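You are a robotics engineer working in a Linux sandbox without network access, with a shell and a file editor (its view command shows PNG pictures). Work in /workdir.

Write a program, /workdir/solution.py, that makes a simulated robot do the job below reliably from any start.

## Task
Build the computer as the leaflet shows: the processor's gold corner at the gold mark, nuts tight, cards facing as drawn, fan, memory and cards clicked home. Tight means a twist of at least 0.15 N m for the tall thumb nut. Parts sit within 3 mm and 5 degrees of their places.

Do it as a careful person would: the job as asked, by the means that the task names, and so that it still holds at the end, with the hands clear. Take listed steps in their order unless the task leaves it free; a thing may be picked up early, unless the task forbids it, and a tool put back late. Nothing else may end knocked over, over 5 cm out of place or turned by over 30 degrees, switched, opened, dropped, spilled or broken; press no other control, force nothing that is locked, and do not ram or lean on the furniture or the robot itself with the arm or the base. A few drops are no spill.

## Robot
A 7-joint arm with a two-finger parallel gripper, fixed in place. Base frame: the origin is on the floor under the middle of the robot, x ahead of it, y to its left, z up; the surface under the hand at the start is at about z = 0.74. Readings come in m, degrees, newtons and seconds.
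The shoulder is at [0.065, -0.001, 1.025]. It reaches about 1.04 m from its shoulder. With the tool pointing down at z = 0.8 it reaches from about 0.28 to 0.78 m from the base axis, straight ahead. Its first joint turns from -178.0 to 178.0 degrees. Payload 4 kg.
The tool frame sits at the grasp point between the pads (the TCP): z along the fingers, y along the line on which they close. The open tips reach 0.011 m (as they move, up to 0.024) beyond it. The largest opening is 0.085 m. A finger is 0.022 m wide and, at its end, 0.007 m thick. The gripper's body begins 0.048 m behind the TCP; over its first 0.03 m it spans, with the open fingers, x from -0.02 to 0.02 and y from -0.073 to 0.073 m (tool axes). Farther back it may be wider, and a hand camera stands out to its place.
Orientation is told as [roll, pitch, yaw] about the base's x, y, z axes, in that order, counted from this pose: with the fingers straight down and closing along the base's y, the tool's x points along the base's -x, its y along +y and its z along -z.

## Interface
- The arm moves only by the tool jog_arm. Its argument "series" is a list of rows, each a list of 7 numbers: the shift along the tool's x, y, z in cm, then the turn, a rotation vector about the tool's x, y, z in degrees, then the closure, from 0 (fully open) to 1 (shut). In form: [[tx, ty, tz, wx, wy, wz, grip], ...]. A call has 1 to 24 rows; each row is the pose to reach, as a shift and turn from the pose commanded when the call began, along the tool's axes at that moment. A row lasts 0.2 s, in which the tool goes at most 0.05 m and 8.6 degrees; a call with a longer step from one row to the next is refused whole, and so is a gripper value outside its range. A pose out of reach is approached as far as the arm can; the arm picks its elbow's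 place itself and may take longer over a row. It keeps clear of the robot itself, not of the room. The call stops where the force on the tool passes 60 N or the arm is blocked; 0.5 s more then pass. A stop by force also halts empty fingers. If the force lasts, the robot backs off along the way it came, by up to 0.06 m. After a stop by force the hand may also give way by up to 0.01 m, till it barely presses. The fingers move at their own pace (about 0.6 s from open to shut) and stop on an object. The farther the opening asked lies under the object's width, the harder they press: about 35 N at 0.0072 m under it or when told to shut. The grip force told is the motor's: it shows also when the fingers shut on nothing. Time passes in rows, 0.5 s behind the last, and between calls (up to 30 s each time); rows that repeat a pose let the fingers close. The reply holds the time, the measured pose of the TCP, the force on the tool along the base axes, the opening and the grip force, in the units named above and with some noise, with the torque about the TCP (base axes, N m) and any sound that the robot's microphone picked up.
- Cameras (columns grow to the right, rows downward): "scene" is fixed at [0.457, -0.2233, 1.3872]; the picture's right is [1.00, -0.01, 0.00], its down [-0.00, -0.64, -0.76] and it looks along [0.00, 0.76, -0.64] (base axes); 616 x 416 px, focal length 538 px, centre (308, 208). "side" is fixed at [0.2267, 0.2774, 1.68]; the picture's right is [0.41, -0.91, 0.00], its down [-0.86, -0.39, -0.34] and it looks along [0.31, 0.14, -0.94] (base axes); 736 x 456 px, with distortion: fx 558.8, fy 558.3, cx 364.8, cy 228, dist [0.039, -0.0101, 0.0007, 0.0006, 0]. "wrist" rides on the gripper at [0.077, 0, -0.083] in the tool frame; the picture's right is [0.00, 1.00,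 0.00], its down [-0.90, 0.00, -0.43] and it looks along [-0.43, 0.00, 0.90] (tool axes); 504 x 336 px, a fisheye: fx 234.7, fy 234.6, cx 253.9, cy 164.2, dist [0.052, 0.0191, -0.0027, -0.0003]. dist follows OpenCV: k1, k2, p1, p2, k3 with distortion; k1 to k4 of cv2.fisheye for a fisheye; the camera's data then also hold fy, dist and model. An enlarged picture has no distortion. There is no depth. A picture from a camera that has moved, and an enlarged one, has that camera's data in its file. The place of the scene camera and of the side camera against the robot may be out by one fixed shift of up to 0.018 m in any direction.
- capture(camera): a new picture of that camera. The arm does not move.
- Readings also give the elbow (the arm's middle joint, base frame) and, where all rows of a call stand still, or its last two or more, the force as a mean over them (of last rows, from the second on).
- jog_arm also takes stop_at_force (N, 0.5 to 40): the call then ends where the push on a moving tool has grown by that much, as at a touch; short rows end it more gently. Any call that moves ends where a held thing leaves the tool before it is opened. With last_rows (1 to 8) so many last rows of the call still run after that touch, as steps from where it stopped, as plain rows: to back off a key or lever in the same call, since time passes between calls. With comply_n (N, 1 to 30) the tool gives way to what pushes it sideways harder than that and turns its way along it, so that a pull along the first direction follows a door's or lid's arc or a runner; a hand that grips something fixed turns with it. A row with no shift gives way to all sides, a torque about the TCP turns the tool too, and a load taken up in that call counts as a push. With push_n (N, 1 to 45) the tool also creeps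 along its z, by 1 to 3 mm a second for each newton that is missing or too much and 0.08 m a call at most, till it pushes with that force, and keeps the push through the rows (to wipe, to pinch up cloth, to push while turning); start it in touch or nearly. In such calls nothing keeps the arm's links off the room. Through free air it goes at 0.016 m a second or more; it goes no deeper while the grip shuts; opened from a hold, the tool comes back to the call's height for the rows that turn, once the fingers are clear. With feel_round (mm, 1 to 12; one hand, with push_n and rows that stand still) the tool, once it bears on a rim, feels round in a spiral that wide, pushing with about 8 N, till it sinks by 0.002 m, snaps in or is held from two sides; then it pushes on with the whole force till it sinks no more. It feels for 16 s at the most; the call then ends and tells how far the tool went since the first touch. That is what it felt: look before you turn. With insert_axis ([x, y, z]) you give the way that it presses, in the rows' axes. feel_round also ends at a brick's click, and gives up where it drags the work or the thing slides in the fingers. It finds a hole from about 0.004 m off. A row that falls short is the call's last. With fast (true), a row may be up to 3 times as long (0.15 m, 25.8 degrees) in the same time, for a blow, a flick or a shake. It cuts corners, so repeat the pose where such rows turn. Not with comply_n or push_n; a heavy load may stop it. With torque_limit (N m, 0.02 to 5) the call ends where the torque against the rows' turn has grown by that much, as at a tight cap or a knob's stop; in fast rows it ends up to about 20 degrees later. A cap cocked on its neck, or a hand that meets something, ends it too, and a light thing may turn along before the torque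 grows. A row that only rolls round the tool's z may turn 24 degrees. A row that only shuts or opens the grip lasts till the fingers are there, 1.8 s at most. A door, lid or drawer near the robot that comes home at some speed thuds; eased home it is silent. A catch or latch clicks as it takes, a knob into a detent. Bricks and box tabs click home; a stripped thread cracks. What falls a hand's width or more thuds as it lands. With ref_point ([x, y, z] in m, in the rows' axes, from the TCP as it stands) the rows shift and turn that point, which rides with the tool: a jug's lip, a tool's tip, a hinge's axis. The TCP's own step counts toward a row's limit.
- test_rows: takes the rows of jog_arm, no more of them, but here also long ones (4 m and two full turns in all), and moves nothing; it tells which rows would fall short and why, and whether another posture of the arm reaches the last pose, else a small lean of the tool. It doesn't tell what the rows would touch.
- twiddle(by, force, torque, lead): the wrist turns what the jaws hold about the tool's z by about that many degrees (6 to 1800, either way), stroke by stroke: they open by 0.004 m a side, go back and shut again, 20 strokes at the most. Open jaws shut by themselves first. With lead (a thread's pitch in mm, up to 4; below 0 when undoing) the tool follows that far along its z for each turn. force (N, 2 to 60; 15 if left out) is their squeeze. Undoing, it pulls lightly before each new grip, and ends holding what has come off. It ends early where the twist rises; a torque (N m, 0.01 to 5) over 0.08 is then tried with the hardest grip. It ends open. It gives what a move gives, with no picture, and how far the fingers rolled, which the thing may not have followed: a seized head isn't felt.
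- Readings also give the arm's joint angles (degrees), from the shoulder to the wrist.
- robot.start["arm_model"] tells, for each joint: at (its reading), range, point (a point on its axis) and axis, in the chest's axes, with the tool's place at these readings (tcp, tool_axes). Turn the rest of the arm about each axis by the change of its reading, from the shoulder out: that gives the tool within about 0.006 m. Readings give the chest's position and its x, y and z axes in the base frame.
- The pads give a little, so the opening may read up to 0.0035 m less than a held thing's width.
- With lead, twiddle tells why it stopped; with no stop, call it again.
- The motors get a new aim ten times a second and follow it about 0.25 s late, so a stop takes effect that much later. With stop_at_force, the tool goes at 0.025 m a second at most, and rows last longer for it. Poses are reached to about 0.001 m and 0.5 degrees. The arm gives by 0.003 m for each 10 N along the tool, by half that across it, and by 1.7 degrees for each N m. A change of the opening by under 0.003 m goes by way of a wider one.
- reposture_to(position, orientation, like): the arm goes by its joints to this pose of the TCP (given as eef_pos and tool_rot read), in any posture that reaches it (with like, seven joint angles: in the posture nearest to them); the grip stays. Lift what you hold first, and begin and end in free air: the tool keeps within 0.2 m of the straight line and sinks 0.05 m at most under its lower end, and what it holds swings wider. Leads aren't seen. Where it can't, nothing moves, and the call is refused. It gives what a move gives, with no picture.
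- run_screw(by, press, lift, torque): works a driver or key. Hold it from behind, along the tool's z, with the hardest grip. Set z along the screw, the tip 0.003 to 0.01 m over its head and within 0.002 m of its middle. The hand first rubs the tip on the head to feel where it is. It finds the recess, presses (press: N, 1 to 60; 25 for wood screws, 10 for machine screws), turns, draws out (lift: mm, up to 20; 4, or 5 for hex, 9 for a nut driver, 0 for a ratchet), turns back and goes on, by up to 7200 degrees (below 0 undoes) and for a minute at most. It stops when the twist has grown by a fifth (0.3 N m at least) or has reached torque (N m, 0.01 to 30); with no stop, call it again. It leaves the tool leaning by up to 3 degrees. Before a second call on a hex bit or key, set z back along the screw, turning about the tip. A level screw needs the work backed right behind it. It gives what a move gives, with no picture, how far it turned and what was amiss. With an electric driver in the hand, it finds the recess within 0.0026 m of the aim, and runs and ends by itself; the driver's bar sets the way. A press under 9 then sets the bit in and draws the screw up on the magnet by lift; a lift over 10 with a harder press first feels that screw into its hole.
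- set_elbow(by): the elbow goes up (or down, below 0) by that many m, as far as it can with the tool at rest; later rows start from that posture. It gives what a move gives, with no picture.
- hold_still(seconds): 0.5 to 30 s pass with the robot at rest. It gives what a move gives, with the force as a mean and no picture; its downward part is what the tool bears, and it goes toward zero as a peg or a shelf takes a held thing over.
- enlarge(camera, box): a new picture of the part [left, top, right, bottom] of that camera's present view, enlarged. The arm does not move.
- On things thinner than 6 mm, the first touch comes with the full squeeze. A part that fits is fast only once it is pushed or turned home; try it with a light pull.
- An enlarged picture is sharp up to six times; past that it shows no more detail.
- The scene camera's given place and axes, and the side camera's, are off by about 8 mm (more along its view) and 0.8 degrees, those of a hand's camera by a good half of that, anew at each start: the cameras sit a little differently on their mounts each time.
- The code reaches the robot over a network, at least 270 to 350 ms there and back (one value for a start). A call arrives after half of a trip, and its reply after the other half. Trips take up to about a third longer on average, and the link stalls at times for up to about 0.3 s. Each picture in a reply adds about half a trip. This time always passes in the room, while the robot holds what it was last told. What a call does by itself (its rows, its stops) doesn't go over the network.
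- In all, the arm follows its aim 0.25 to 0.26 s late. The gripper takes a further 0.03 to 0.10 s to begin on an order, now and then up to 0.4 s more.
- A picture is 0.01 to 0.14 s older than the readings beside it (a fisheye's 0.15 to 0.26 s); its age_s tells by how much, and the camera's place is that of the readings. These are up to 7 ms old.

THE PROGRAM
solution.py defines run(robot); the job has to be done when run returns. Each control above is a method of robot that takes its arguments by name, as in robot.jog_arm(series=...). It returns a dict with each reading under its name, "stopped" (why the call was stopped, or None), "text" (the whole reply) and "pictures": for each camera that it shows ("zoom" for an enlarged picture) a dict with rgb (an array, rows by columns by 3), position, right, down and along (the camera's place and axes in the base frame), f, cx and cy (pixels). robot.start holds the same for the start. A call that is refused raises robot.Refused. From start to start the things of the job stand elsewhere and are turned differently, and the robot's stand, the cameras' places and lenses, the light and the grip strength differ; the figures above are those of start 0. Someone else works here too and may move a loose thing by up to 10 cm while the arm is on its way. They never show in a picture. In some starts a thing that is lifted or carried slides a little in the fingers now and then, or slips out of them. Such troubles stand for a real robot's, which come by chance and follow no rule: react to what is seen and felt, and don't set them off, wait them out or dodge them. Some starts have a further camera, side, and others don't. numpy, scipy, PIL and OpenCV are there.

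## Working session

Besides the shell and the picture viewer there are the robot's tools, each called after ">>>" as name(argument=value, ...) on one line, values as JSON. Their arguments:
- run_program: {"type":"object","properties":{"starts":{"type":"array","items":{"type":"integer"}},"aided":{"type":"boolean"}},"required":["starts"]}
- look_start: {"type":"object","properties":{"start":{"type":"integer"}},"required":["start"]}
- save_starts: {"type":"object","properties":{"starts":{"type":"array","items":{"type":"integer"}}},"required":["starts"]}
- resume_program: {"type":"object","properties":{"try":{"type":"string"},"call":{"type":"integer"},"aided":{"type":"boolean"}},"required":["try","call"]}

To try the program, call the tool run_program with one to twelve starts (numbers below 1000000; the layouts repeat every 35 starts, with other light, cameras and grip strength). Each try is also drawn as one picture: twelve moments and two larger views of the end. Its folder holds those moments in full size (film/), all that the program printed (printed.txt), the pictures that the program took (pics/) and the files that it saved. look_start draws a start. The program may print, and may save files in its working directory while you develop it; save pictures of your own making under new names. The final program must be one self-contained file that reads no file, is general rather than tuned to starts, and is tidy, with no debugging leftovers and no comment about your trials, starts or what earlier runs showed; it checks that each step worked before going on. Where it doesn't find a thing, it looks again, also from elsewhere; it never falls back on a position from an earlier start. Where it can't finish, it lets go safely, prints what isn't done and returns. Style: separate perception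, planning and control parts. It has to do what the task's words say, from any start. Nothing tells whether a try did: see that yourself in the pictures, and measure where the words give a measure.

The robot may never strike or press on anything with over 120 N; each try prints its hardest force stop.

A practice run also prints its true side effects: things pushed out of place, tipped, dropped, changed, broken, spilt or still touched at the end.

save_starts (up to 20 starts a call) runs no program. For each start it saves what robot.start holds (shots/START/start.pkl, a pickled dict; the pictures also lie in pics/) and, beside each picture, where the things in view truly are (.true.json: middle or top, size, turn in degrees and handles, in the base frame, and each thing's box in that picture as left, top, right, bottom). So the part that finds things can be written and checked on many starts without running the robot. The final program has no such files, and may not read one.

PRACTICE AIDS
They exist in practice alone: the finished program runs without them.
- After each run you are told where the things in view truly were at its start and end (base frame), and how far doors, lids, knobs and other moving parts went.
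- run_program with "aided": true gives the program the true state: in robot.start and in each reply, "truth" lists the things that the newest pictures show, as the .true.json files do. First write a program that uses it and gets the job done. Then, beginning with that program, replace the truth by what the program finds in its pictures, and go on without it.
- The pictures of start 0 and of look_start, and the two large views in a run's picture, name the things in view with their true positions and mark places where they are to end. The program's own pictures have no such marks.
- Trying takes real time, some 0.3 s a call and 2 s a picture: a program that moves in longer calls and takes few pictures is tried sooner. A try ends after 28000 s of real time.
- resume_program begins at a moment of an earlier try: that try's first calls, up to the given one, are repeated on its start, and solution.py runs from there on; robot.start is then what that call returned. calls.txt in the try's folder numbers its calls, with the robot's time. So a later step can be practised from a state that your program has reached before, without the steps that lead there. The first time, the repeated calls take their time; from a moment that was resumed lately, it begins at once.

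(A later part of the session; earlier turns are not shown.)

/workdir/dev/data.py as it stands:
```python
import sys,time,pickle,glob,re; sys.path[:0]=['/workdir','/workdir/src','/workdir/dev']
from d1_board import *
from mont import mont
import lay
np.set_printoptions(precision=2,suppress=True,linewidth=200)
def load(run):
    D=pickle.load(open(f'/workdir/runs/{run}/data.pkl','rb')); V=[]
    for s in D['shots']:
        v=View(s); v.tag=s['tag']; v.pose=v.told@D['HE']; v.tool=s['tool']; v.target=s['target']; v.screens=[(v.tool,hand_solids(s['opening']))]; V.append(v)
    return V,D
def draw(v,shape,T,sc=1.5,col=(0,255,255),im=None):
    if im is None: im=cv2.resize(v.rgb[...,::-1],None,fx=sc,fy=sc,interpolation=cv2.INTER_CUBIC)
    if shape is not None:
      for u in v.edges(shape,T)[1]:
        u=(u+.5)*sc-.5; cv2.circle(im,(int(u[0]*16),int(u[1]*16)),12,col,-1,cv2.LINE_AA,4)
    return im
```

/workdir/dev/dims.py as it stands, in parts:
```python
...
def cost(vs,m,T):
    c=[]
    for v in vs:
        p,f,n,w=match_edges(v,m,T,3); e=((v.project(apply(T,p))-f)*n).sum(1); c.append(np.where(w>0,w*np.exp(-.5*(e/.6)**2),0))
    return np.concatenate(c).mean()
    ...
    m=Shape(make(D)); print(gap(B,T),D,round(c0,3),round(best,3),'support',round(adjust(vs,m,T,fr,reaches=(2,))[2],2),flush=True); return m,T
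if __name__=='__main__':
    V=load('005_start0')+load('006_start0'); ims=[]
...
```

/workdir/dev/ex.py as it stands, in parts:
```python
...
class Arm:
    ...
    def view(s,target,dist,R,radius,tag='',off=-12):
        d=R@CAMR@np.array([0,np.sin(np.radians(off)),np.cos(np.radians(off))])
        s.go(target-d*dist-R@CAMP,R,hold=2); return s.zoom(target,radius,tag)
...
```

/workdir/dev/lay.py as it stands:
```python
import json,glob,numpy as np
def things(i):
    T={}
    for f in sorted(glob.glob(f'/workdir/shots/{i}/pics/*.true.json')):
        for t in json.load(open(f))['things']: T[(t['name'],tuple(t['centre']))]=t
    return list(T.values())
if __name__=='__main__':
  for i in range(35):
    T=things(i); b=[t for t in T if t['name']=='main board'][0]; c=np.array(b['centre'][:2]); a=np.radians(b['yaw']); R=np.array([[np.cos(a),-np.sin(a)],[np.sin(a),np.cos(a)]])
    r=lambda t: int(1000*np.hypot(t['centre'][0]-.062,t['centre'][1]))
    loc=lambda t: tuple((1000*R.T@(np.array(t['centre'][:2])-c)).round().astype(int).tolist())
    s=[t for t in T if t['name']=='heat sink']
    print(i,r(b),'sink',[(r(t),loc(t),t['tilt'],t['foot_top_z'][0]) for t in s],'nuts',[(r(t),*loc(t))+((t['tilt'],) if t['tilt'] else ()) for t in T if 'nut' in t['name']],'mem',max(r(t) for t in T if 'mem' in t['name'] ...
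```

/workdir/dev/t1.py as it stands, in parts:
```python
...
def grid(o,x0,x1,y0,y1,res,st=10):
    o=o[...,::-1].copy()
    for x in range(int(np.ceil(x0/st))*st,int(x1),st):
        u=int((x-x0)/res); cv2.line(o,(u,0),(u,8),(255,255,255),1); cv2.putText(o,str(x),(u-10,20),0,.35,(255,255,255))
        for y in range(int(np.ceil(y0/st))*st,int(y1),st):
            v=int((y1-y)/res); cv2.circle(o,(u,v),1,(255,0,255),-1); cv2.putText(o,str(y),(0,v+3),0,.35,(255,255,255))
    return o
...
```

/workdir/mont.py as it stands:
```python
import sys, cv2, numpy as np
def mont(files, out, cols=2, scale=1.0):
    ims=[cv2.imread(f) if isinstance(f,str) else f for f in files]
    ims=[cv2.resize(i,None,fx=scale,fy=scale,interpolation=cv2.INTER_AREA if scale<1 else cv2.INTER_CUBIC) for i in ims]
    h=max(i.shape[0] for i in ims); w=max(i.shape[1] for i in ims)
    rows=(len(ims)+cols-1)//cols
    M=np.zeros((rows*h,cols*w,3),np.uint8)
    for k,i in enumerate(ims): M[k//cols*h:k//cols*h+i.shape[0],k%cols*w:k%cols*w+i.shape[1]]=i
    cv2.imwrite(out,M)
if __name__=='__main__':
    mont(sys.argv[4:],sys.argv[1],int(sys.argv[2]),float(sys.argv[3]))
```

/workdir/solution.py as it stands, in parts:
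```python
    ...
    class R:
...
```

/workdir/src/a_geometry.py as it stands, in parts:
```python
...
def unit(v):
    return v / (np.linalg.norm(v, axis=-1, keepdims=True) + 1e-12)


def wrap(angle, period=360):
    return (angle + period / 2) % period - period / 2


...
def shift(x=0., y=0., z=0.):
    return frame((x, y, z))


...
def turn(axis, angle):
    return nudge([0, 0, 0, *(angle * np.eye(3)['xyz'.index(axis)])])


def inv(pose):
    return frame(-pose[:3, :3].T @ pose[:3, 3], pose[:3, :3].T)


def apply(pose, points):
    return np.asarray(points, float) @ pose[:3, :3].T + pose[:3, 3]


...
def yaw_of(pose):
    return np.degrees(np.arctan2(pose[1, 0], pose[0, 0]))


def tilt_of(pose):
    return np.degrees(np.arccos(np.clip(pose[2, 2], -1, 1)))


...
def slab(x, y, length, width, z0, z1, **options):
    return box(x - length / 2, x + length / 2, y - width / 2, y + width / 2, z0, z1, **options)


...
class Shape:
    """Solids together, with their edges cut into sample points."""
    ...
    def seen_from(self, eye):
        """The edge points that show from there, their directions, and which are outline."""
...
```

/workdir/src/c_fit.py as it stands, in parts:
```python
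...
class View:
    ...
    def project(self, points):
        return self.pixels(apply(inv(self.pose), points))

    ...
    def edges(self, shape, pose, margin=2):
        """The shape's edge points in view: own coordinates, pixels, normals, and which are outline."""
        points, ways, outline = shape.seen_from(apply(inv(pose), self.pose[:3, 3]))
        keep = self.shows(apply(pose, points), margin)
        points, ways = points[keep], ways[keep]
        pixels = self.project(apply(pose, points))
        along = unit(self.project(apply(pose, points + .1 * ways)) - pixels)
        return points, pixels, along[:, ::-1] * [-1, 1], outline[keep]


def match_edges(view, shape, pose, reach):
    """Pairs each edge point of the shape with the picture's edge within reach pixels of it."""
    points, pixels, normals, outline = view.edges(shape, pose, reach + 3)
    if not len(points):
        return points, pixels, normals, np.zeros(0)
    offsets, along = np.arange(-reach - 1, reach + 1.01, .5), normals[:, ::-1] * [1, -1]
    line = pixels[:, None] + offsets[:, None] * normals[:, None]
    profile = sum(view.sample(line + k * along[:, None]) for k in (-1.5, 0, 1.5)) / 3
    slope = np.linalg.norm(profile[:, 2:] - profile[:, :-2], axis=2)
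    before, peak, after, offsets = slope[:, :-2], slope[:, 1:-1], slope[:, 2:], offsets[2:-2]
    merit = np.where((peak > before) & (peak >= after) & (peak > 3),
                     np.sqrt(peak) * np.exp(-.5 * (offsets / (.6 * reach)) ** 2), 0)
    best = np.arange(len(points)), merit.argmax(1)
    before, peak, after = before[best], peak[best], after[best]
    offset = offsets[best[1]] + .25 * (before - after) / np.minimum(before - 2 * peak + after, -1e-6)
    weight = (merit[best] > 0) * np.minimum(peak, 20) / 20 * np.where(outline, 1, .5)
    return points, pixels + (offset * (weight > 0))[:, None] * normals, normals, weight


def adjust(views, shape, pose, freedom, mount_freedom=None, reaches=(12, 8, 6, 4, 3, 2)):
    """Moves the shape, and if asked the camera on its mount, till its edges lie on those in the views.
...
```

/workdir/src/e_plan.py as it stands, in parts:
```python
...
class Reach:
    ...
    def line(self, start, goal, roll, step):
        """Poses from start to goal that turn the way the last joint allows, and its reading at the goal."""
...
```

```bash
cd /workdir; python dev/lay.py; python -c "
import sys; sys.path.insert(0,'dev')
import lay,json
for t in lay.things(1): print(t)
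"; ls runs/018_start36 runs/018_start36/pics | head -60
```

```text
0 625 sink [(769, (-291, 95), 10, 0.74)] nuts [(647, -197, -3), (602, -175, -44), (749, -202, 102), (683, -165, 42)] mem 742 min 473
1 539 sink [(515, (-315, -87), 7, 0.74)] nuts [(550, -209, -6), (492, -139, -49), (636, -196, 86), (562, -140, 21)] mem 679 min 386
2 586 sink [(687, (-334, 21), 6, 0.74)] nuts [(585, -235, -45), (565, -175, -45), (670, -212, 54), (614, -143, 14)] mem 703 min 434
3 532 sink [(459, (-198, -136), 0, 0.751)] nuts [(609, -377, -84, 80), (549, -202, -36), (623, -272, 11), (629, -219, 44)] mem 637 min 378
4 587 sink [(510, (-200, -135), 0, 0.751)] nuts [(612, -272, -59), (616, -168, -6), (700, -223, 64), (701, -153, 89)] mem 686 min 433
5 592 sink [(673, (-318, -49), 7, 0.74)] nuts [(673, -212, 17), (606, -135, -22), (739, -250, 71), (731, -161, 102)] mem 672 min 437
6 589 sink [(471, (-200, -135), 0, 0.751)] nuts [(606, -274, -18), (552, -175, -45), (676, -261, 60), (680, -200, 80)] mem 724 min 436
7 629 sink [(562, (-200, -135), 0, 0.751)] nuts [(683, -277, -40), (651, -219, -45), (759, -259, 55), (758, -177, 90)] mem 712 min 476
8 589 sink [(471, (-200, -135), 0, 0.751)] nuts [(568, -235, -45), (633, -197, 33), (711, -250, 100), (702, -190, 104)] mem 724 min 435
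9 539 sink [(517, (-310, -83), 9, 0.74)] nuts [(520, -235, -45), (504, -175, -45), (619, -274, 45), (558, -175, 11)] mem 679 min 386
10 519 sink [(417, (-201, -135), 0, 0.751)] nuts [(513, -235, -46), (493, -176, -45), (611, -239, 59), (578, -173, 44)] mem 652 min 368
11 548 sink [(410, (-199, -136), 0, 0.751)] nuts [(562, -335, -21, 180), (528, -165, -11), (560, -235, 10), (618, -201, 75)] mem 704 min 387
12 536 sink [(443, (-200, -135), 0, 0.751)] nuts [(529, -218, -48), (517, -175, -45), (586, -268, -9), (599, -173, 42)] mem 657 min 383
13 561 sink [(482, (-201, -134), 0, 0.751)] nuts [(610, -273, -29), (562, -157, -29), (659, -246, 40), (648, -191, 50)] mem 665 min 407
14 563 sink [(620, (-329, -34), 6, 0.74)] nuts [(565, -235, -47), (543, -175, -47), (677, -278, 57), (696, -198, 105)] mem 681 min 411
15 589 sink [(471, (-200, -135), 0, 0.751)] nuts [(568, -235, -45), (589, -183, -9), (706, -202, 107), (608, -138, 18)] mem 724 min 435
16 537 sink [(672, (-315, 35), 7, 0.74)] nuts [(564, -218, -34), (536, -175, -45), (653, -223, 63), (651, -134, 92)] mem 639 min 384
17 533 sink [(440, (-198, -136), 0, 0.751)] nuts [(569, -246, -16), (514, -175, -47), (629, -239, 52), (577, -143, 28)] mem 654 min 380
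18 494 sink [(560, (-320, -103), 7, 0.74)] nuts [(547, -235, -45), (512, -148, -33), (646, -226, 78), (626, -178, 81)] mem 576 min 337
19 527 sink [(549, (-314, -102), 7, 0.74)] nuts [(551, -235, -46), (544, -138, -10), (635, -259, 36), (626, -210, 51)] mem 631 min 373
20 537 sink [(467, (-199, -134), 0, 0.751)] nuts [(591, -185, 11), (514, -136, -53), (651, -221, 61), (631, -155, 64)] mem 639 min 384
21 580 sink [(467, (-200, -136), 0, 0.751)] nuts [(564, -235, -46), (547, -175, -46), (655, -256, 43), (660, -145, 75)] mem 711 min 428
22 538 sink [(467, (-200, -135), 0, 0.751)] nuts [(600, -199, 15), (536, -175, -45), (650, -219, 61), (642, -155, 76)] mem 639 min 384
23 596 sink [(640, (-333, 15), 6, 0.74)] nuts [(564, -240, -36), (545, -175, -45), (617, -197, 25), (687, -161, 100)] mem 747 min 437
24 582 sink [(458, (-199, -136), 0, 0.751)] nuts [(569, -336, -70, 180), (534, -151, -48), (607, -272, -1), (680, -195, 93)] mem 723 min 426
25 474 sink [(509, (-328, -76), 6, 0.74)] nuts [(534, -246, 6), (483, -136, -8), (565, -221, 51), (589, -173, 92)] mem 603 min 322
26 519 sink [(429, (-201, -134), 0, 0.751)] nuts [(542, -218, -17), (516, -152, -22), (667, -376, 40, 81), (595, -176, 53)] mem 642 min 367
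27 636 sink [(554, (-200, -135), 0, 0.751)] nuts [(716, -276, 8), (628, -175, -45), (758, -247, 66), (714, -158, 51)] mem 734 min 484
28 537 sink [(652, (-317, 11), 8, 0.74)] nuts [(635, -226, 41), (536, -175, -45), (687, -221, 100), (670, -146, 108)] mem 639 min 384
29 490 sink [(378, (-200, -135), 0, 0.751)] nuts [(527, -337, -37, 180), (494, -186, -8), (624, -270, 102), (581, -177, 83)] mem 636 min 336
30 536 sink [(483, (-200, -136), 0, 0.751)] nuts [(577, -235, -46), (548, -161, -37), (713, -264, 94), (621, -187, 31)] mem 622 min 383
31 537 sink [(609, (-328, -49), 7, 0.74)] nuts [(624, -212, 35), (536, -175, -45), (679, -255, 76), (670, -158, 105)] mem 639 min 384
32 539 sink [(555, (-316, -43), 8, 0.74)] nuts [(520, -235, -45), (540, -187, -11), (641, -250, 77), (624, -158, 81)] mem 679 min 386
33 631 sink [(675, (-326, -69), 7, 0.74)] nuts [(649, -235, -46), (640, -200, -40), (746, -272, 44), (742, -181, 76)] mem 725 min 478
34 573 sink [(459, (-201, -134), 0, 0.751)] nuts [(579, -251, -25), (551, -184, -34), (681, -263, 79), (634, -138, 58)] mem 706 min 421
{'name': 'main board', 'centre': [0.484, 0.336, 0.769], 'size': [0.215, 0.19, 0.037], 'yaw': -45.0, 'tilt': 0, 'foot_top_z': [0.751, 0.788], 'box': [165, 161, 317, 281]}
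{'name': 'processor', 'centre': [0.325, 0.283, 0.764], 'size': [0.038, 0.038, 0.006], 'yaw': -41.0, 'tilt': 0, 'foot_top_z': [0.761, 0.767], 'box': [179, 133, 214, 168]}
{'name': 'heat sink', 'centre': [0.2, 0.497, 0.762], 'size': [0.086, 0.086, 0.031], 'yaw': 115.0, 'tilt': 7, 'foot_top_z': [0.74, 0.784], 'box': [308, 23, 383, 109]}
{'name': 'tall thumb nut', 'centre': [0.332, 0.48, 0.772], 'size': [0.022, 0.022, 0.043], 'yaw': 150.0, 'tilt': 0, 'foot_top_z': [0.751, 0.794], 'box': [324, 150, 344, 173]}
{'name': 'tall thumb nut', 'centre': [0.351, 0.399, 0.772], 'size': [0.022, 0.022, 0.043], 'yaw': -146.0, 'tilt': 0, 'foot_top_z': [0.751, 0.794], 'box': [270, 161, 286, 184]}
{'name': 'tall thumb nut', 'centre': [0.406, 0.535, 0.772], 'size': [0.022, 0.022, 0.043], 'yaw': 57.0, 'tilt': 0, 'foot_top_z': [0.751, 0.794], 'box': [348, 190, 369, 215]}
{'name': 'tall thumb nut', 'centre': [0.4, 0.45, 0.772], 'size': [0.022, 0.022, 0.043], 'yaw': 13.0, 'tilt': 0, 'foot_top_z': [0.751, 0.794], 'box': [300, 188, 317, 213]}
{'name': 'orange fan', 'centre': [0.387, 0.217, 0.758], 'size': [0.05, 0.05, 0.015], 'yaw': -40.0, 'tilt': 0, 'foot_top_z': [0.751, 0.766], 'box': [142, 165, 183, 205]}
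{'name': 'memory module', 'centre': [0.633, 0.279, 0.767], 'size': [0.006, 0.068, 0.031], 'yaw': -45.0, 'tilt': 0, 'foot_top_z': [0.752, 0.783], 'box': [196, 274, 225, 299]}
{'name': 'memory module', 'centre': [0.659, 0.253, 0.767], 'size': [0.006, 0.068, 0.031], 'yaw': -45.0, 'tilt': 0, 'foot_top_z': [0.752, 0.783], 'box': [187, 281, 215, 305]}
{'name': 'memory module', 'centre': [0.685, 0.227, 0.767], 'size': [0.006, 0.068, 0.031], 'yaw': -45.0, 'tilt': 0, 'foot_top_z': [0.752, 0.783], 'box': [177, 287, 206, 310]}
{'name': 'memory module', 'centre': [0.711, 0.201, 0.767], 'size': [0.006, 0.068, 0.031], 'yaw': -45.0, 'tilt': 0, 'foot_top_z': [0.752, 0.783], 'box': [169, 292, 197, 315]}
{'name': 'red graphics card', 'centre': [0.603, 0.177, 0.78], 'size': [0.11, 0.013, 0.057], 'yaw': -45.0, 'tilt': 0, 'foot_top_z': [0.752, 0.809], 'box': [148, 259, 185, 299]}
{'name': 'blue flash drive', 'centre': [0.534, 0.074, 0.773], 'size': [0.028, 0.008, 0.043], 'yaw': -45.0, 'tilt': 0, 'foot_top_z': [0.752, 0.795], 'box': [100, 238, 119, 262]}
{'name': 'yellow sound card', 'centre': [0.554, 0.141, 0.774], 'size': [0.08, 0.008, 0.045], 'yaw': -45.0, 'tilt': 0, 'foot_top_z': [0.752, 0.797]}
{'name': 'purple radio card', 'centre': [0.472, 0.133, 0.77], 'size': [0.03, 0.006, 0.037], 'yaw': -45.0, 'tilt': 0, 'foot_top_z': [0.752, 0.789], 'box': [119, 218, 136, 240]}
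runs/018_start36:
calls.txt
data.pkl
film
film.png
pics
printed.txt
solution.py

runs/018_start36/pics:
000_scene.json
000_scene.png
000_side.json
000_side.png
000_wrist.json
000_wrist.png
001_wrist.json
001_wrist.png
005_zoom.json
005_zoom.png
008_zoom.json
008_zoom.png
010_zoom.json
010_zoom.png
013_zoom.json
013_zoom.png
015_zoom.json
015_zoom.png
018_zoom.json
018_zoom.png
020_zoom.json
020_zoom.png
023_zoom.json
023_zoom.png
025_zoom.json
025_zoom.png
028_zoom.json
028_zoom.png
030_zoom.json
030_zoom.png
033_zoom.json
033_zoom.png
035_zoom.json
035_zoom.png
038_zoom.json
038_zoom.png
040_zoom.json
040_zoom.png
043_zoom.json
043_zoom.png
045_zoom.json
045_zoom.png
048_zoom.json
048_zoom.png
050_zoom.json
050_zoom.png
053_zoom.json
053_zoom.png
055_zoom.json
055_zoom.png
```

```bash
cd /workdir; cat > dev/t6.py <<'E'
from data import *
V,D=load(sys.argv[1])
S=[v for v in V if v.tag=='survey']
print([v.rgb.shape for v in S],[v.focal for v in S])
mont([v.rgb[...,::-1] for v in S],'/workdir/v/a.png',3,1.0)
E
cd dev; python t6.py 018_start59
```

```text
[(504, 504, 3), (504, 504, 3), (504, 504, 3), (504, 504, 3), (504, 504, 3), (504, 504, 3)] [array([458.7, 458.7]), array([462.2, 462.2]), array([462.2, 462.2]), array([459.5, 459.5]), array([460.5, 460.5]), array([461.3, 461.3])]
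```

View /workdir/v/a.png

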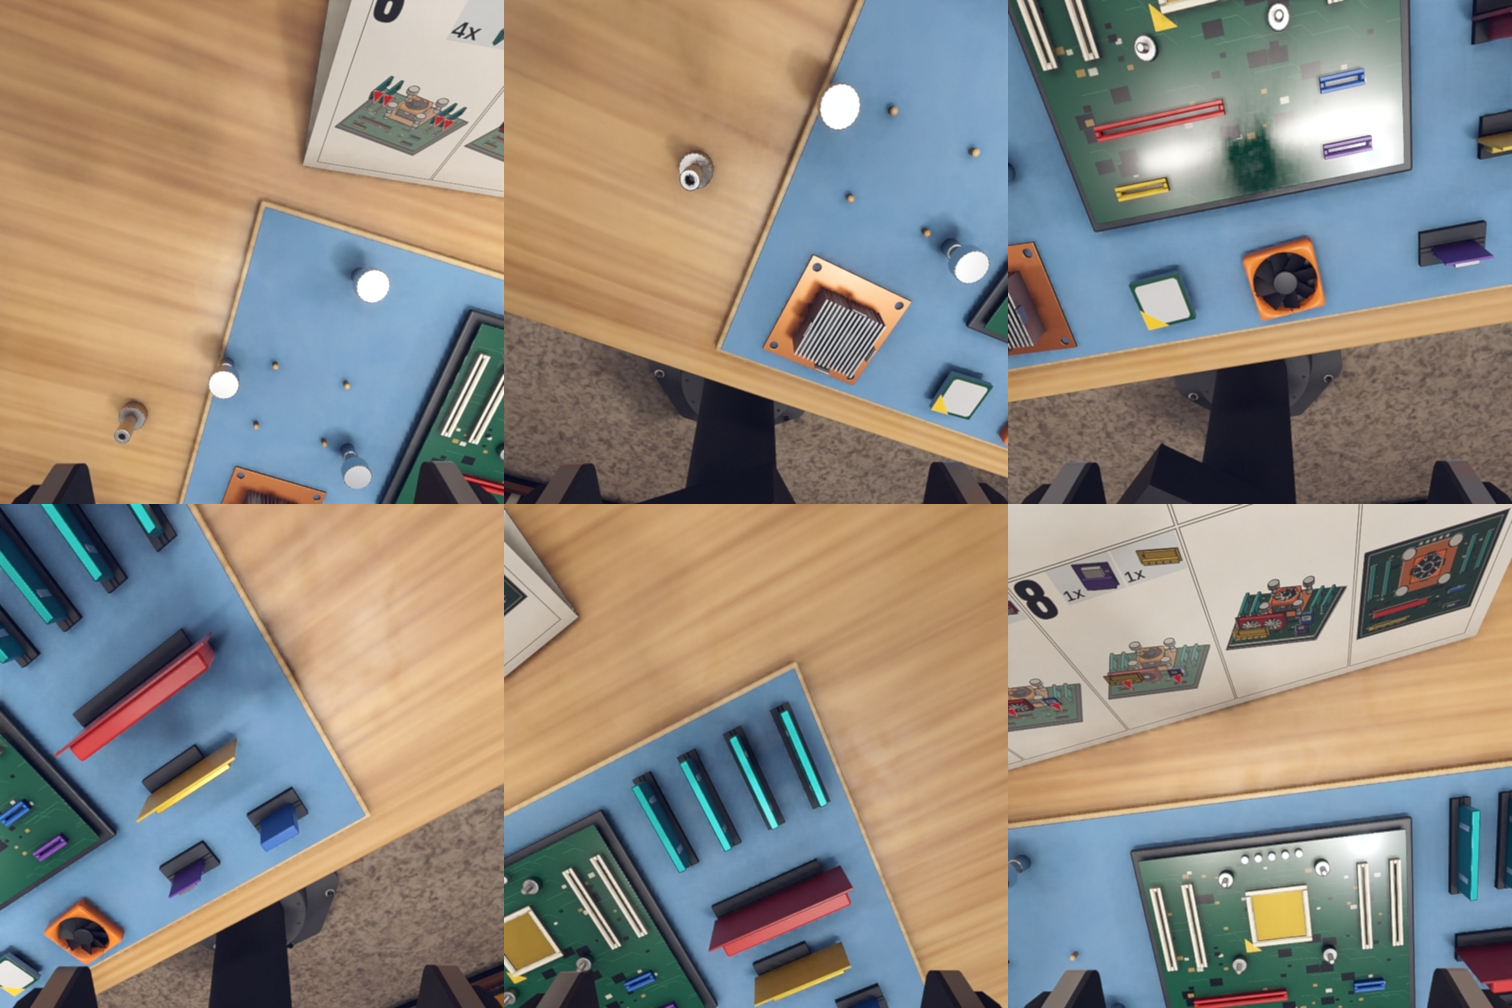

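```bash
cd /workdir; cat > dev/t7.py <<'E'
from data import *
def field(v,sig):
    g=np.sqrt(v.smooth+10)*16
    gx,gy=cv2.Sobel(g,cv2.CV_32F,1,0)/8,cv2.Sobel(g,cv2.CV_32F,0,1)/8
    c,s=(gx*gx-gy*gy).sum(-1),2*(gx*gy).sum(-1); m=np.hypot(c,s); a=np.arctan2(s,c)/2
    thin=cv2.Canny((16*np.sqrt(m)*np.cos(a)).astype('i2'),(16*np.sqrt(m)*np.sin(a)).astype('i2'),30,30,L2gradient=True)>0
    f=np.dstack([c,s])/(m+25)[...,None]*thin[...,None]
    f=cv2.GaussianBlur(f.astype('f4'),(0,0),sig)*sig*2.5
    return (f/np.maximum(1,np.linalg.norm(f,axis=-1,keepdims=True))).astype('f4')
def search(views,shape,rests,around,span,grain):
    steps=np.arange(-span,span+.1,grain); grid=np.stack(np.meshgrid(steps,steps),-1).reshape(-1,2); out=[]
    F=[field(v,max(1.,.55*grain*v.focal[0]/np.linalg.norm(v.pose[:3,3]-around))) for v in views]
    for rest in rests:
        pose=shift(*around[:2])@rest; tot=0; cnt=0
        for v,f in zip(views,F):
            p,w,o=shape.seen_from(apply(inv(pose),v.pose[:3,3])); k=max(1,len(p)//90); P=apply(pose,p[::k]); W=w[::k]@pose[:3,:3].T
            u,ux,uy,uw=v.project(np.stack([P,P+[1,0,0],P+[0,1,0],P+.1*W])); a=2*np.arctan2(*(uw-u).T[::-1]); wt=np.where(o[::k],1,.6)
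            at=(u[:,None]+grid@np.stack([ux-u,uy-u],1)).astype('f4')
            r=cv2.remap(f,at,None,cv2.INTER_LINEAR); tot=tot-(wt*np.cos(a))@r[...,0]-(wt*np.sin(a))@r[...,1]; cnt+=wt.sum()
        i=tot.argmax(); out.append((tot[i]/cnt,shift(*grid[i])@pose))
    return sorted(out,key=lambda x:-x[0])
K={'processor':PROCESSOR,'heat sink':SINK,'tall thumb nut':NUT,'orange fan':FAN,'memory module':MEMORY,'red graphics card':RED,'blue flash drive':BLUE,'yellow sound card':YELLOW,'purple radio card':PURPLE}
def rests(kind,z0,grain,tilts,floors):
    out=[]
    for T in tilts:
        T=T@shift(*-kind.shape.middle); low=apply(T,kind.shape.corners)[:,2].min(); per=kind.symmetry if abs(T[2,2])>.9 else 360
        n=max(1,int(np.radians(per)*kind.shape.radius/grain/1.3))
        out+=[shift(z=z0+f-low)@turn('z',y)@T for f in floors for y in np.arange(n)*per/n]
    return out
if __name__=='__main__':
  res={}
  for run in sorted(glob.glob('/workdir/runs/018*')):
    run=run.split('/')[-1]; V,D=load(run); n=int(run.split('start')[-1])%35; TT=lay.things(n); C=[v for v in V if v.tag in K]; z0=D['B'][2,3]; line=[]
    for a,b in zip(C[::2],C[1::2]):
        k=K[a.tag]; t=min((t for t in TT if t['name']==a.tag),key=lambda t:np.linalg.norm(1000*np.array(t['centre'])-a.target)); t0=time.time()
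        tl=[np.eye(4)]+([turn('x',180),turn('x',81)] if k is NUT else []); fl={PROCESSOR:(0,10),SINK:(-5,0,6),NUT:(-11,0),FAN:(-11,0)}.get(k,(6.5,))
        H=search([a,b],k.shape,rests(k,z0,2,tl,fl),a.target,16,2); t1=time.time()
        fits=[adjust([a,b],k.shape,h[1],(3,3,3,4,4,4),reaches=(10,6,4,3,2)) for h in H[:1]]; T,_,s=max(fits,key=lambda f:f[2])
        e=apply(T,k.shape.middle)-1000*np.array(t['centre']); res[run,a.tag,len(line)]=(T,C.index(a))
        line.append(f"{a.tag[:4]} {H[0][0]:.2f}/{s:.2f} {e[0]:.0f},{e[1]:.0f},{e[2]:.0f} y{wrap(yaw_of(T)-t['yaw'],k.symmetry or 1e-3):.0f} t{tilt_of(T):.0f}/{t['tilt']} {t1-t0:.1f}s")
    print(run,' | '.join(line))
  pickle.dump(res,open('fits.pkl','wb'))
E
cd dev; time python t7.py
```

```text
018_start36 proc 0.91/0.88 -0,-0,1 y0 t2/0 0.1s | heat 0.54/0.97 0,-1,-1 y0 t7/7 0.3s | tall 0.77/0.68 -1,-1,-1 y0 t1/0 0.3s | tall 0.82/0.72 -1,-1,-1 y0 t0/0 0.3s | tall 0.70/0.74 -1,-1,0 y-0 t1/0 0.3s | tall 0.66/0.75 -0,-1,-0 y-0 t1/0 0.3s | oran 0.87/0.72 -0,-0,-0 y-0 t2/0 0.1s | memo 0.78/0.63 -1,0,2 y-90 t2/0 0.2s | red  0.83/0.96 -0,-0,3 y0 t0/0 0.5s | blue 0.69/0.94 -0,-0,3 y0 t0/0 0.1s | yell 0.72/0.85 0,-0,-3 y-0 t0/0 0.3s | purp 0.66/0.72 0,-0,4 y-0 t1/0 0.2s
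018_start40 proc 0.84/0.80 0,-0,-2 y0 t1/0 0.1s | heat 0.66/0.94 1,-0,-2 y0 t7/7 0.2s | tall 0.73/0.60 1,-1,-2 y-0 t4/0 0.4s | tall 0.88/0.83 0,0,-0 y0 t0/0 0.5s | tall 0.85/0.74 0,0,-1 y-0 t1/0 0.3s | tall 0.86/0.64 -0,-1,-2 y-0 t2/0 0.3s | oran 0.85/0.81 0,-0,-1 y0 t2/0 0.1s | memo 0.85/0.75 0,0,-0 y-90 t2/0 0.1s | red  0.84/0.78 0,-0,4 y0 t0/0 0.3s | blue 0.71/0.84 0,-0,2 y-0 t0/0 0.1s | yell 0.81/0.89 -0,0,3 y0 t0/0 0.3s | purp 0.58/0.52 -1,-2,-0 y5 t1/0 0.2s
018_start42 proc 0.91/0.91 -0,0,0 y0 t0/0 0.1s | heat 0.59/0.97 0,-0,-1 y0 t0/0 0.2s | tall 0.72/0.61 -0,-0,-1 y0 t1/0 0.3s | tall 0.84/0.68 -0,0,-1 y0 t0/0 0.2s | tall 0.79/0.70 0,0,0 y-0 t1/0 0.3s | tall 0.86/0.61 1,-1,-1 y-0 t5/0 0.3s | oran 0.86/0.63 -1,-0,-0 y0 t1/0 0.1s | memo 0.84/0.66 0,1,1 y-90 t2/0 0.1s | red  0.92/0.98 0,-0,3 y0 t0/0 0.3s | blue 0.71/0.80 -0,-0,3 y0 t0/0 0.1s | yell 0.86/0.85 0,0,2 y0 t0/0 0.3s | purp 0.70/0.65 -1,0,3 y0 t1/0 0.1s
018_start51 proc 0.89/0.96 1,-0,-0 y0 t1/0 0.1s | heat 0.61/0.97 0,-0,-2 y0 t7/7 0.4s | tall 0.80/0.70 0,-1,-2 y0 t2/0 0.4s | tall 0.86/0.73 0,-0,-1 y0 t0/0 0.3s | tall 0.85/0.77 1,-0,-2 y0 t1/0 0.3s | tall 0.90/0.71 0,0,-2 y-0 t0/0 0.3s | oran 0.85/0.73 0,0,-1 y0 t0/0 0.1s | memo 0.84/0.62 3,4,1 y-89 t0/0 0.1s | red  0.86/0.99 0,0,3 y0 t0/0 0.4s | blue 0.75/0.78 0,1,-0 y0 t0/0 0.1s | yell 0.76/0.89 -0,1,3 y0 t0/0 0.3s | purp 0.63/0.61 0,1,4 y3 t0/0 0.2s
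018_start58 proc 0.91/0.86 0,-0,1 y0 t1/0 0.1s | heat 0.60/0.97 0,-0,-2 y0 t6/6 0.2s | tall 0.87/0.64 0,0,-0 y0 t0/0 0.3s | tall 0.79/0.75 -0,-0,-1 y-0 t0/0 0.3s | tall 0.84/0.61 1,-0,-0 y0 t0/0 0.3s | tall 0.84/0.80 0,0,0 y0 t1/0 0.3s | oran 0.85/0.55 1,0,-0 y-0 t3/0 0.1s | memo 0.69/0.60 1,0,2 y-90 t2/0 0.1s | red  0.85/0.95 -0,0,3 y0 t0/0 0.3s | blue 0.72/0.84 -0,0,2 y0 t0/0 0.1s | yell 0.77/0.83 0,1,3 y0 t0/0 0.3s | purp 0.65/0.63 1,0,4 y0 t1/0 0.2s
018_start59 proc 0.86/0.74 0,-0,-0 y0 t1/0 0.2s | heat 0.72/0.96 0,-0,-2 y0 t0/0 0.4s | tall 0.93/0.80 1,-1,1 y0 t180/180 0.2s | tall 0.88/0.78 0,-1,-1 y-0 t1/0 0.3s | tall 0.75/0.71 -0,-1,-2 y-0 t0/0 0.3s | tall 0.88/0.79 1,-1,-1 y0 t1/0 0.3s | oran 0.86/0.70 0,-0,-1 y0 t5/0 0.1s | memo 0.79/0.58 0,-1,2 y-90 t2/0 0.1s | red  0.86/0.93 0,-0,2 y0 t0/0 0.3s | blue 0.73/0.80 -0,-0,1 y0 t0/0 0.1s | yell 0.76/0.85 0,-0,3 y0 t0/0 0.4s | purp 0.63/0.71 0,-1,2 y0 t1/0 0.2s
018_start64 proc 0.82/0.79 -1,-1,0 y0 t0/0 0.1s | heat 0.71/0.94 -0,-1,-1 y0 t0/0 0.3s | tall 0.86/0.68 0,-1,-2 y-0 t180/180 0.3s | tall 0.82/0.64 -0,-0,-1 y0 t1/0 0.3s | tall 0.87/0.69 0,-1,-0 y0 t2/0 0.3s | tall 0.90/0.72 -0,-0,-0 y-0 t1/0 0.3s | oran 0.89/0.64 -0,-0,-0 y-0 t2/0 0.2s | memo 0.84/0.71 -1,-0,3 y-89 t0/0 0.2s | red  0.86/0.76 0,-0,5 y0 t0/0 0.3s | blue 0.74/0.94 0,-0,4 y0 t0/0 0.1s | yell 0.79/0.91 -0,-0,4 y0 t0/0 0.2s | purp 0.63/0.78 -0,-0,4 y0 t0/0 0.1s
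018_start68 proc 0.87/0.90 -1,0,-1 y0 t2/0 0.1s | heat 0.62/0.96 -0,-0,-2 y-0 t6/7 0.3s | tall 0.90/0.72 -1,-0,-1 y0 t1/0 0.3s | tall 0.89/0.78 -0,0,-1 y0 t0/0 0.2s | tall 0.85/0.71 -1,-0,-1 y-0 t1/0 0.3s | tall 0.91/0.72 -1,1,-0 y0 t0/0 0.4s | oran 0.87/0.70 -1,-0,-0 y0 t1/0 0.2s | memo 0.77/0.74 -0,0,2 y-90 t1/0 0.1s | red  0.86/0.92 -0,0,3 y0 t0/0 0.3s | blue 0.67/0.86 -1,0,3 y0 t0/0 0.1s | yell 0.82/0.96 -0,0,4 y0 t0/0 0.3s | purp 0.65/0.71 -1,1,2 y1 t1/0 0.2s
real	0m26.571s
user	0m25.396s
sys	0m0.709s
```

```bash
cd /workdir/dev; cat > t8.py <<'E'
from t7 import *
res=pickle.load(open('fits.pkl','rb')); ims=[]
for run,tag in [a.split(':') for a in sys.argv[1:]]:
    run='018_start'+run; V,D=load(run); C=[v for v in V if v.tag in K]
    for (r,t,_),(T,i) in res.items():
        if r==run and t.startswith(tag):
            for v in C[i:i+2]: ims.append(draw(v,K[t].shape,T,1.)[70:434,70:434])
            break
mont(ims,'/workdir/v/a.png',4,1.05)
E
python t8.py 51:mem 58:mem 40:purp 51:purp 51:blue 36:yell
```

```text
(no output)
```

View /workdir/v/a.png

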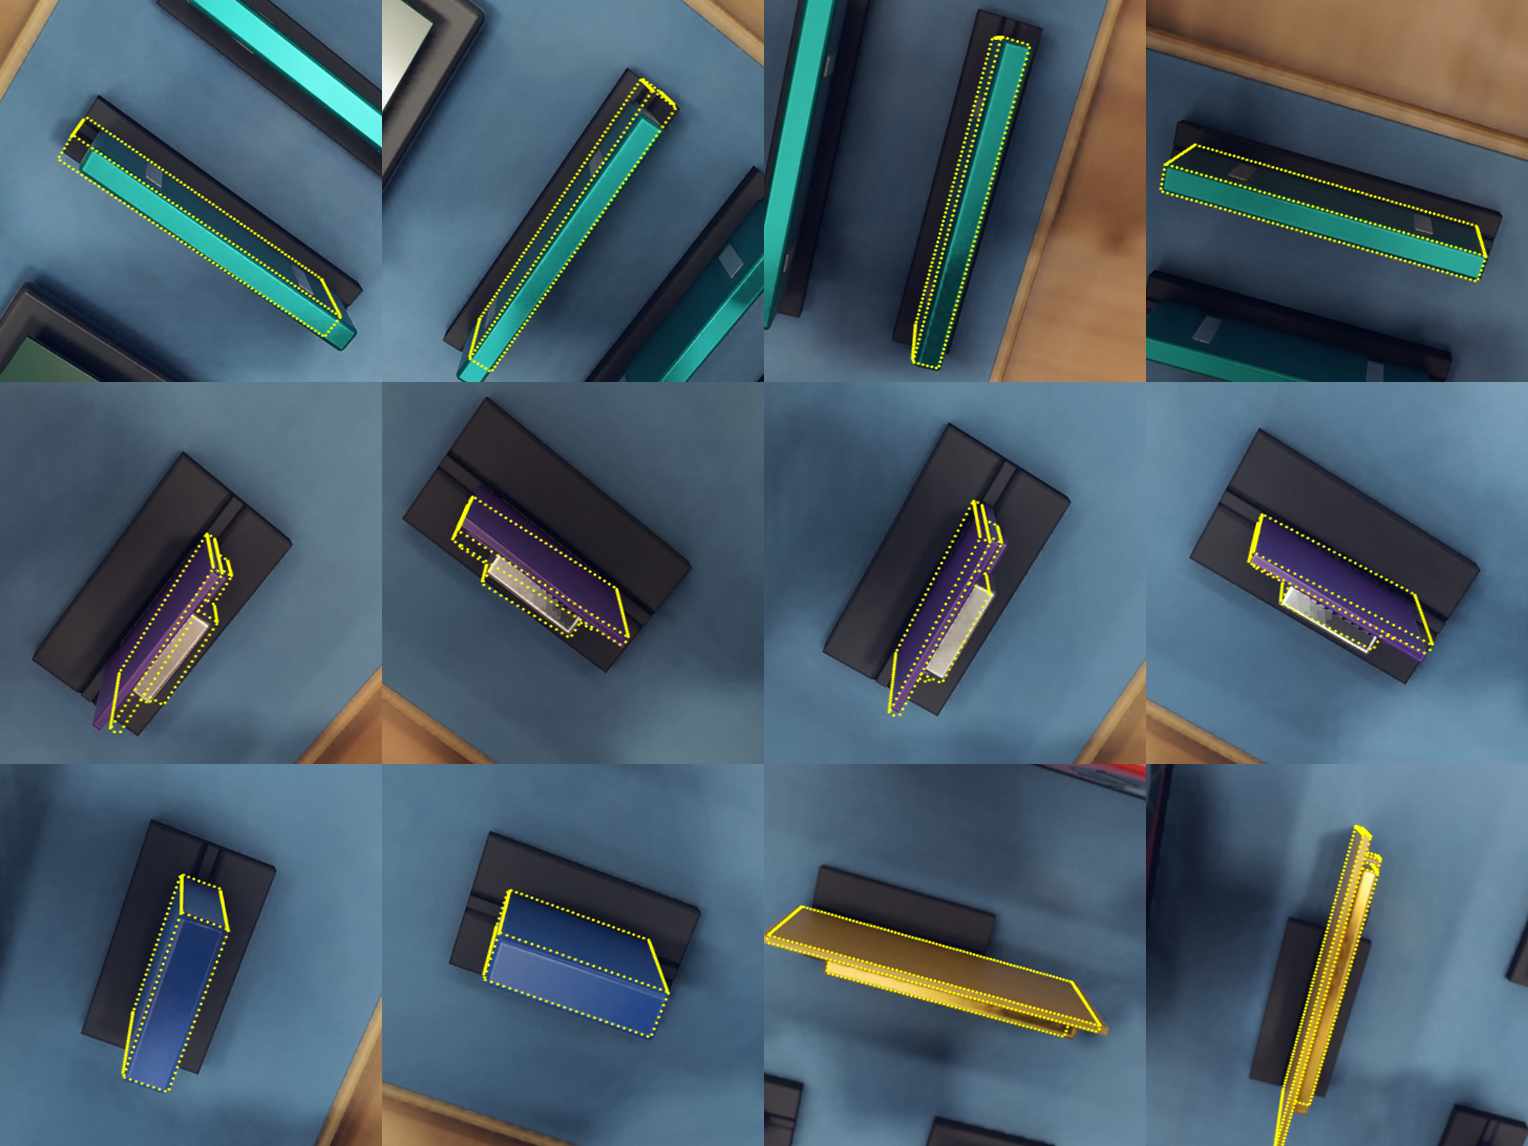

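```bash
cd /workdir/dev; cat dims.py; python - <<'E'
import lay,numpy as np
from collections import defaultdict
R_=defaultdict(list)
for i in range(35):
    T=lay.things(i); b=[t for t in T if t['name']=='main board'][0]; c=np.array(b['centre'][:2]); a=np.radians(b['yaw']); R=np.array([[np.cos(a),-np.sin(a)],[np.sin(a),np.cos(a)]])
    for t in T:
        if t['name'] in('main board','tall thumb nut','heat sink'): continue
        R_[t['name']].append([*(1000*R.T@(np.array(t['centre'][:2])-c)),(t['yaw']-b['yaw']+180)%360-180,t['tilt'],1000*t['foot_top_z'][1]])
for k,v in R_.items(): v=np.array(v); print(k,len(v),v.min(0).round(),v.max(0).round())
E
```

```text
import sys,pickle,time,re; sys.path[:0]=['/workdir','/workdir/dev','/workdir/src']
from c_fit import *
from mont import mont
np.set_printoptions(precision=2,suppress=True,linewidth=180)
cal=np.load('/workdir/dev/cal0.npy')
HE=nudge(cal[:6]); B=shift(517,429,751)@turn('z',-45)@nudge([*cal[6:8],0,0,0,cal[9]])
def load(run):
    V=[]
    for s in pickle.load(open(f'/workdir/runs/{run}/shots.pkl','rb')):
        v=View(s); v.tag=s['tag']; v.pose=v.told@HE; v.pic=s; V.append(v)
    return V
def draw(v,shape,T,sc=1.5,col=(0,255,255),im=None):
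    if im is None: im=cv2.resize(v.rgb[...,::-1],None,fx=sc,fy=sc,interpolation=cv2.INTER_CUBIC)
    for u in v.edges(shape,T)[1]:
        u=(u+.5)*sc-.5; cv2.circle(im,(int(u[0]*16),int(u[1]*16)),12,col,-1,cv2.LINE_AA,4)
    return im
def cost(vs,m,T):
    c=[]
    for v in vs:
        p,f,n,w=match_edges(v,m,T,3); e=((v.project(apply(T,p))-f)*n).sum(1); c.append(np.where(w>0,w*np.exp(-.5*(e/.6)**2),0))
    return np.concatenate(c).mean()
def fitdims(vs,make,D,T,free,fr=(3,3,3,0,0,3),rounds=3):
    D=dict(D); T=adjust(vs,Shape(make(D)),T,fr)[0]; best=cost(vs,Shape(make(D)),T); c0=best
    for st in (.4,.2,.1)[:rounds]:
        for k in free.split():
            for sg in (1,-1):
                moved=False
                while True:
                    E={**D,k:round(D[k]+sg*st,2)}; m=Shape(make(E)); U=adjust(vs,m,T,fr,reaches=(3,))[0]; c=cost(vs,m,U)
                    if c>best+2e-4: best,D,T,moved=c,E,U,True
                    else: break
                if moved: break
    m=Shape(make(D)); print(gap(B,T),D,round(c0,3),round(best,3),'support',round(adjust(vs,m,T,fr,reaches=(2,))[2],2),flush=True); return m,T
if __name__=='__main__':
    V=load('005_start0')+load('006_start0'); ims=[]
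    def go(pat,*a,**k):
        vs=[v for v in V if re.match(pat,v.tag) and v.tag not in('tall thumb nut-45','heat sink-45')]; print(pat,end=' '); m,T=fitdims(vs,*a,**k); ims.extend(draw(vs[i],m,T,.8) for i in (0,3,-1))
    def card(d):
        so=[slab(0,0,d['L'],d['t'],-d['h'],0,rounding=d['r'])]
        for k in 'ab':
            if k+'0' in d: so.append(box(d[k+'0'],d[k+'1'],d[k+'y'],-d['t']/2,d[k+'z0'],d[k+'z1'],rounding=d[k+'r']))
        return so
    go('memory',card,dict(L=68,t=6,h=25.6,r=1),B@shift(145.4,65,32.4)@turn('z',90),'r L t h')
    go('blue fl',card,dict(L=28,t=8,h=38,r=1),B@shift(220.3,-150,44),'r L t h')
    go('red graph',card,dict(L=110,t=1.6,h=52,r=0,a0=-45.5,a1=49.5,ay=-11.8,az0=-51.8,az1=-2.4,ar=1),B@shift(196.1,-22.8,58.4),'ar L h a0 a1 ay az0 az1')
    go('yellow so',card,dict(L=80,t=1.6,h=40,r=0,a0=-25.8,a1=33.5,ay=-4.8,az0=-21.7,az1=-2.4,ar=.6,b0=-34.8,b1=34.8,by=-6.8,bz0=-39.3,bz1=-26.5,br=.6),B@shift(187.2,-85,46.3),'ar br L h a0 a1 ay az0 az1 b0 b1 by bz0 bz1')
    go('purple',card,dict(L=30,t=1.6,h=32,r=0,a0=-8,a1=8,ay=-4.8,az0=-15,az1=-3.1,ar=.6,b0=-13,b1=13,by=-4.8,bz0=-32,bz1=-17.4,br=.6),B@shift(135.3,-149.8,38.3),'ar br L h a0 a1 ay az0 az1 b0 b1 by bz0 bz1')
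    go('proc',lambda d:[slab(0,0,d['L'],d['L'],-d['h'],0,rounding=d['r'])],dict(L=37.6,h=6,r=.4),B@shift(-75,-150,16.3)@turn('z',4),'r L h')
    go('orange',lambda d:[slab(0,0,d['L'],d['L'],-d['h'],0,rounding=d['r']),ring(0,0,d['R'],d['zr'],48),ring(0,0,d['hub'],d['zh'])],dict(L=50,h=15,r=2,R=23.3,zr=0,hub=8.5,zh=0),B@shift(15,-153,15)@turn('z',5),'r L h R zr hub zh')
    mont(ims,'/workdir/v/a.png',6,.8)
processor 35 [ -76. -151.    4.    0.  767.] [ -74. -149.    4.    0.  767.]
orange fan 35 [  14. -154.    5.    0.  766.] [  16. -152.    5.    0.  766.]
memory module 140 [144.  63.   0.   0. 783.] [257.  67.   0.   0. 783.]
red graphics card 35 [195. -30.   0.   0. 809.] [197. -27.   0.   0. 809.]
blue flash drive 35 [ 218. -152.    0.    0.  795.] [ 221. -148.    0.    0.  795.]
yellow sound card 35 [186. -90.   0.   0. 797.] [188. -86.   0.   0. 797.]
purple radio card 35 [ 133. -153.    0.    0.  789.] [ 136. -151.    0.    0.  789.]
```

```bash
cd /workdir/dev; python - <<'E'
import re
p='/workdir/src/c_fit.py'; s=open(p).read()
s=s.replace('''own coordinates, pixels, normals, and which are outline."""''','''own coordinates, pixels, normals, and how much each counts."""''')
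s=s.replace('''        along = unit(self.project(apply(pose, points + .1 * ways)) - pixels)
        return points, pixels, along[:, ::-1] * [-1, 1], outline[keep]
''','''        along = self.project(apply(pose, points + .1 * ways)) - pixels
        broadside = np.linalg.norm(np.cross(ways, unit(points - eye)), axis=1)
        return points, pixels, unit(along)[:, ::-1] * [-1, 1], np.where(outline[keep], 1, .6) * broadside
''')
s=s.replace('''        points, ways, outline = shape.seen_from(apply(inv(pose), self.pose[:3, 3]))
''','''        eye = apply(inv(pose), self.pose[:3, 3])
        points, ways, outline = shape.seen_from(eye)
''')
s=s.replace("points, pixels, normals, outline = view.edges(shape, pose, reach + 3)","points, pixels, normals, worth = view.edges(shape, pose, reach + 3)")
s=s.replace("np.minimum(peak, 20) / 20 * np.where(outline, 1, .5)","np.minimum(peak, 20) / 20 * worth")
open(p,'w').write(s)
E
cat > t9.py <<'E'
from t7 import *
from dims import cost
res=pickle.load(open('fits.pkl','rb')); DS={r:load(r) for r in {k[0] for k in res}}
def mk(kind,d):
    h=-kind.shape.corners[:,2].min()
    return Shape(kind.shape.solids+[slab(d['x'],d['y'],d['L'],d['W'],-h-6.5,-h-6.5+d['H'],rounding=d['r'])])
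ims=[]
for tag,d in (('mem',dict(x=0,y=0,L=76,W=12,H=6,r=.3)),('purp',dict(x=0,y=0,L=38,W=19,H=6,r=.3)),('blue',dict(x=0,y=0,L=34,W=19,H=6,r=.3)),('yell',dict(x=-12,y=0,L=42,W=19,H=6,r=.3)),('red',dict(x=-6,y=0,L=86,W=19,H=6,r=.3))):
    S=[]
    for (r,t,_),(T,i) in res.items():
        if t.startswith(tag):
            V,D=DS[r]; C=[v for v in V if v.tag in K]; k=K[t]; n=int(r.split('start')[-1])%35
            tt=min((u for u in lay.things(n) if u['name']==t),key=lambda u:np.linalg.norm(1000*np.array(u['centre'])-T[:3,3]))
            h=-k.shape.corners[:,2].min(); T=shift(*(1000*np.array(tt['centre'][:2])),D['B'][2,3]+6.5+h)@turn('z',yaw_of(D['B'])+90*(tag=='mem'))@shift(0,-k.shape.middle[1]); S.append([C[i:i+2],T])
    S=S[:5]; fr=(1,1,1,0,0,.5)
    def ev(d,reaches=(3,)):
        m=mk(k,d); U=[adjust(v,m,T,fr,reaches=reaches)[0] for v,T in S]; return np.mean([cost(v,m,T) for (v,_),T in zip(S,U)]),U
    for key in 'LWxH':   # coarse scan
        m=[(np.mean([cost(v,mk(k,{**d,key:d[key]+e}),T) for v,T in S]),e) for e in np.arange(-5,5.1,.5)]; d[key]+=max(m)[1]
    best,U=ev(d,(4,3))
    for s,u in zip(S,U): s[1]=u
    for st in (.5,.2):
        for key in 'LWHxyr':
            for sg in (1,-1):
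                while True:
                    e={**d,key:round(d[key]+sg*st,2)}; c,U=ev(e)
                    if c>best+2e-4:
                        best,d=c,e
                        for s,u in zip(S,U): s[1]=u
                    else: break
    print(tag,d,best,flush=True); ims+=[draw(v,mk(k,d),S[1][1],1.)[50:454,50:454] for v in S[1][0]]
mont(ims,'/workdir/v/a.png',4,.95)
E
time python t9.py
```

```text
mem {'x': np.float64(0.0), 'y': 0, 'L': np.float64(77.5), 'W': np.float64(14.5), 'H': np.float64(5.8), 'r': 1.0} 0.3654441520587111
purp {'x': np.float64(-4.8), 'y': -0.2, 'L': np.float64(35.0), 'W': np.float64(24.0), 'H': np.float64(6.8), 'r': 0.5} 0.2696066279953582
blue {'x': np.float64(5.0), 'y': 0, 'L': np.float64(31.0), 'W': np.float64(24.5), 'H': np.float64(5.5), 'r': 0.3} 0.3175204218773221
yell {'x': np.float64(-6.8), 'y': 0, 'L': np.float64(36.5), 'W': np.float64(24.3), 'H': np.float64(5.5), 'r': -0.7} 0.4262285677404186
red {'x': np.float64(-0.5), 'y': 0, 'L': np.float64(82.2), 'W': np.float64(24.3), 'H': np.float64(-0.4), 'r': 0.6} 0.5255472466420652
real	0m29.997s
user	0m28.567s
sys	0m0.948s
```

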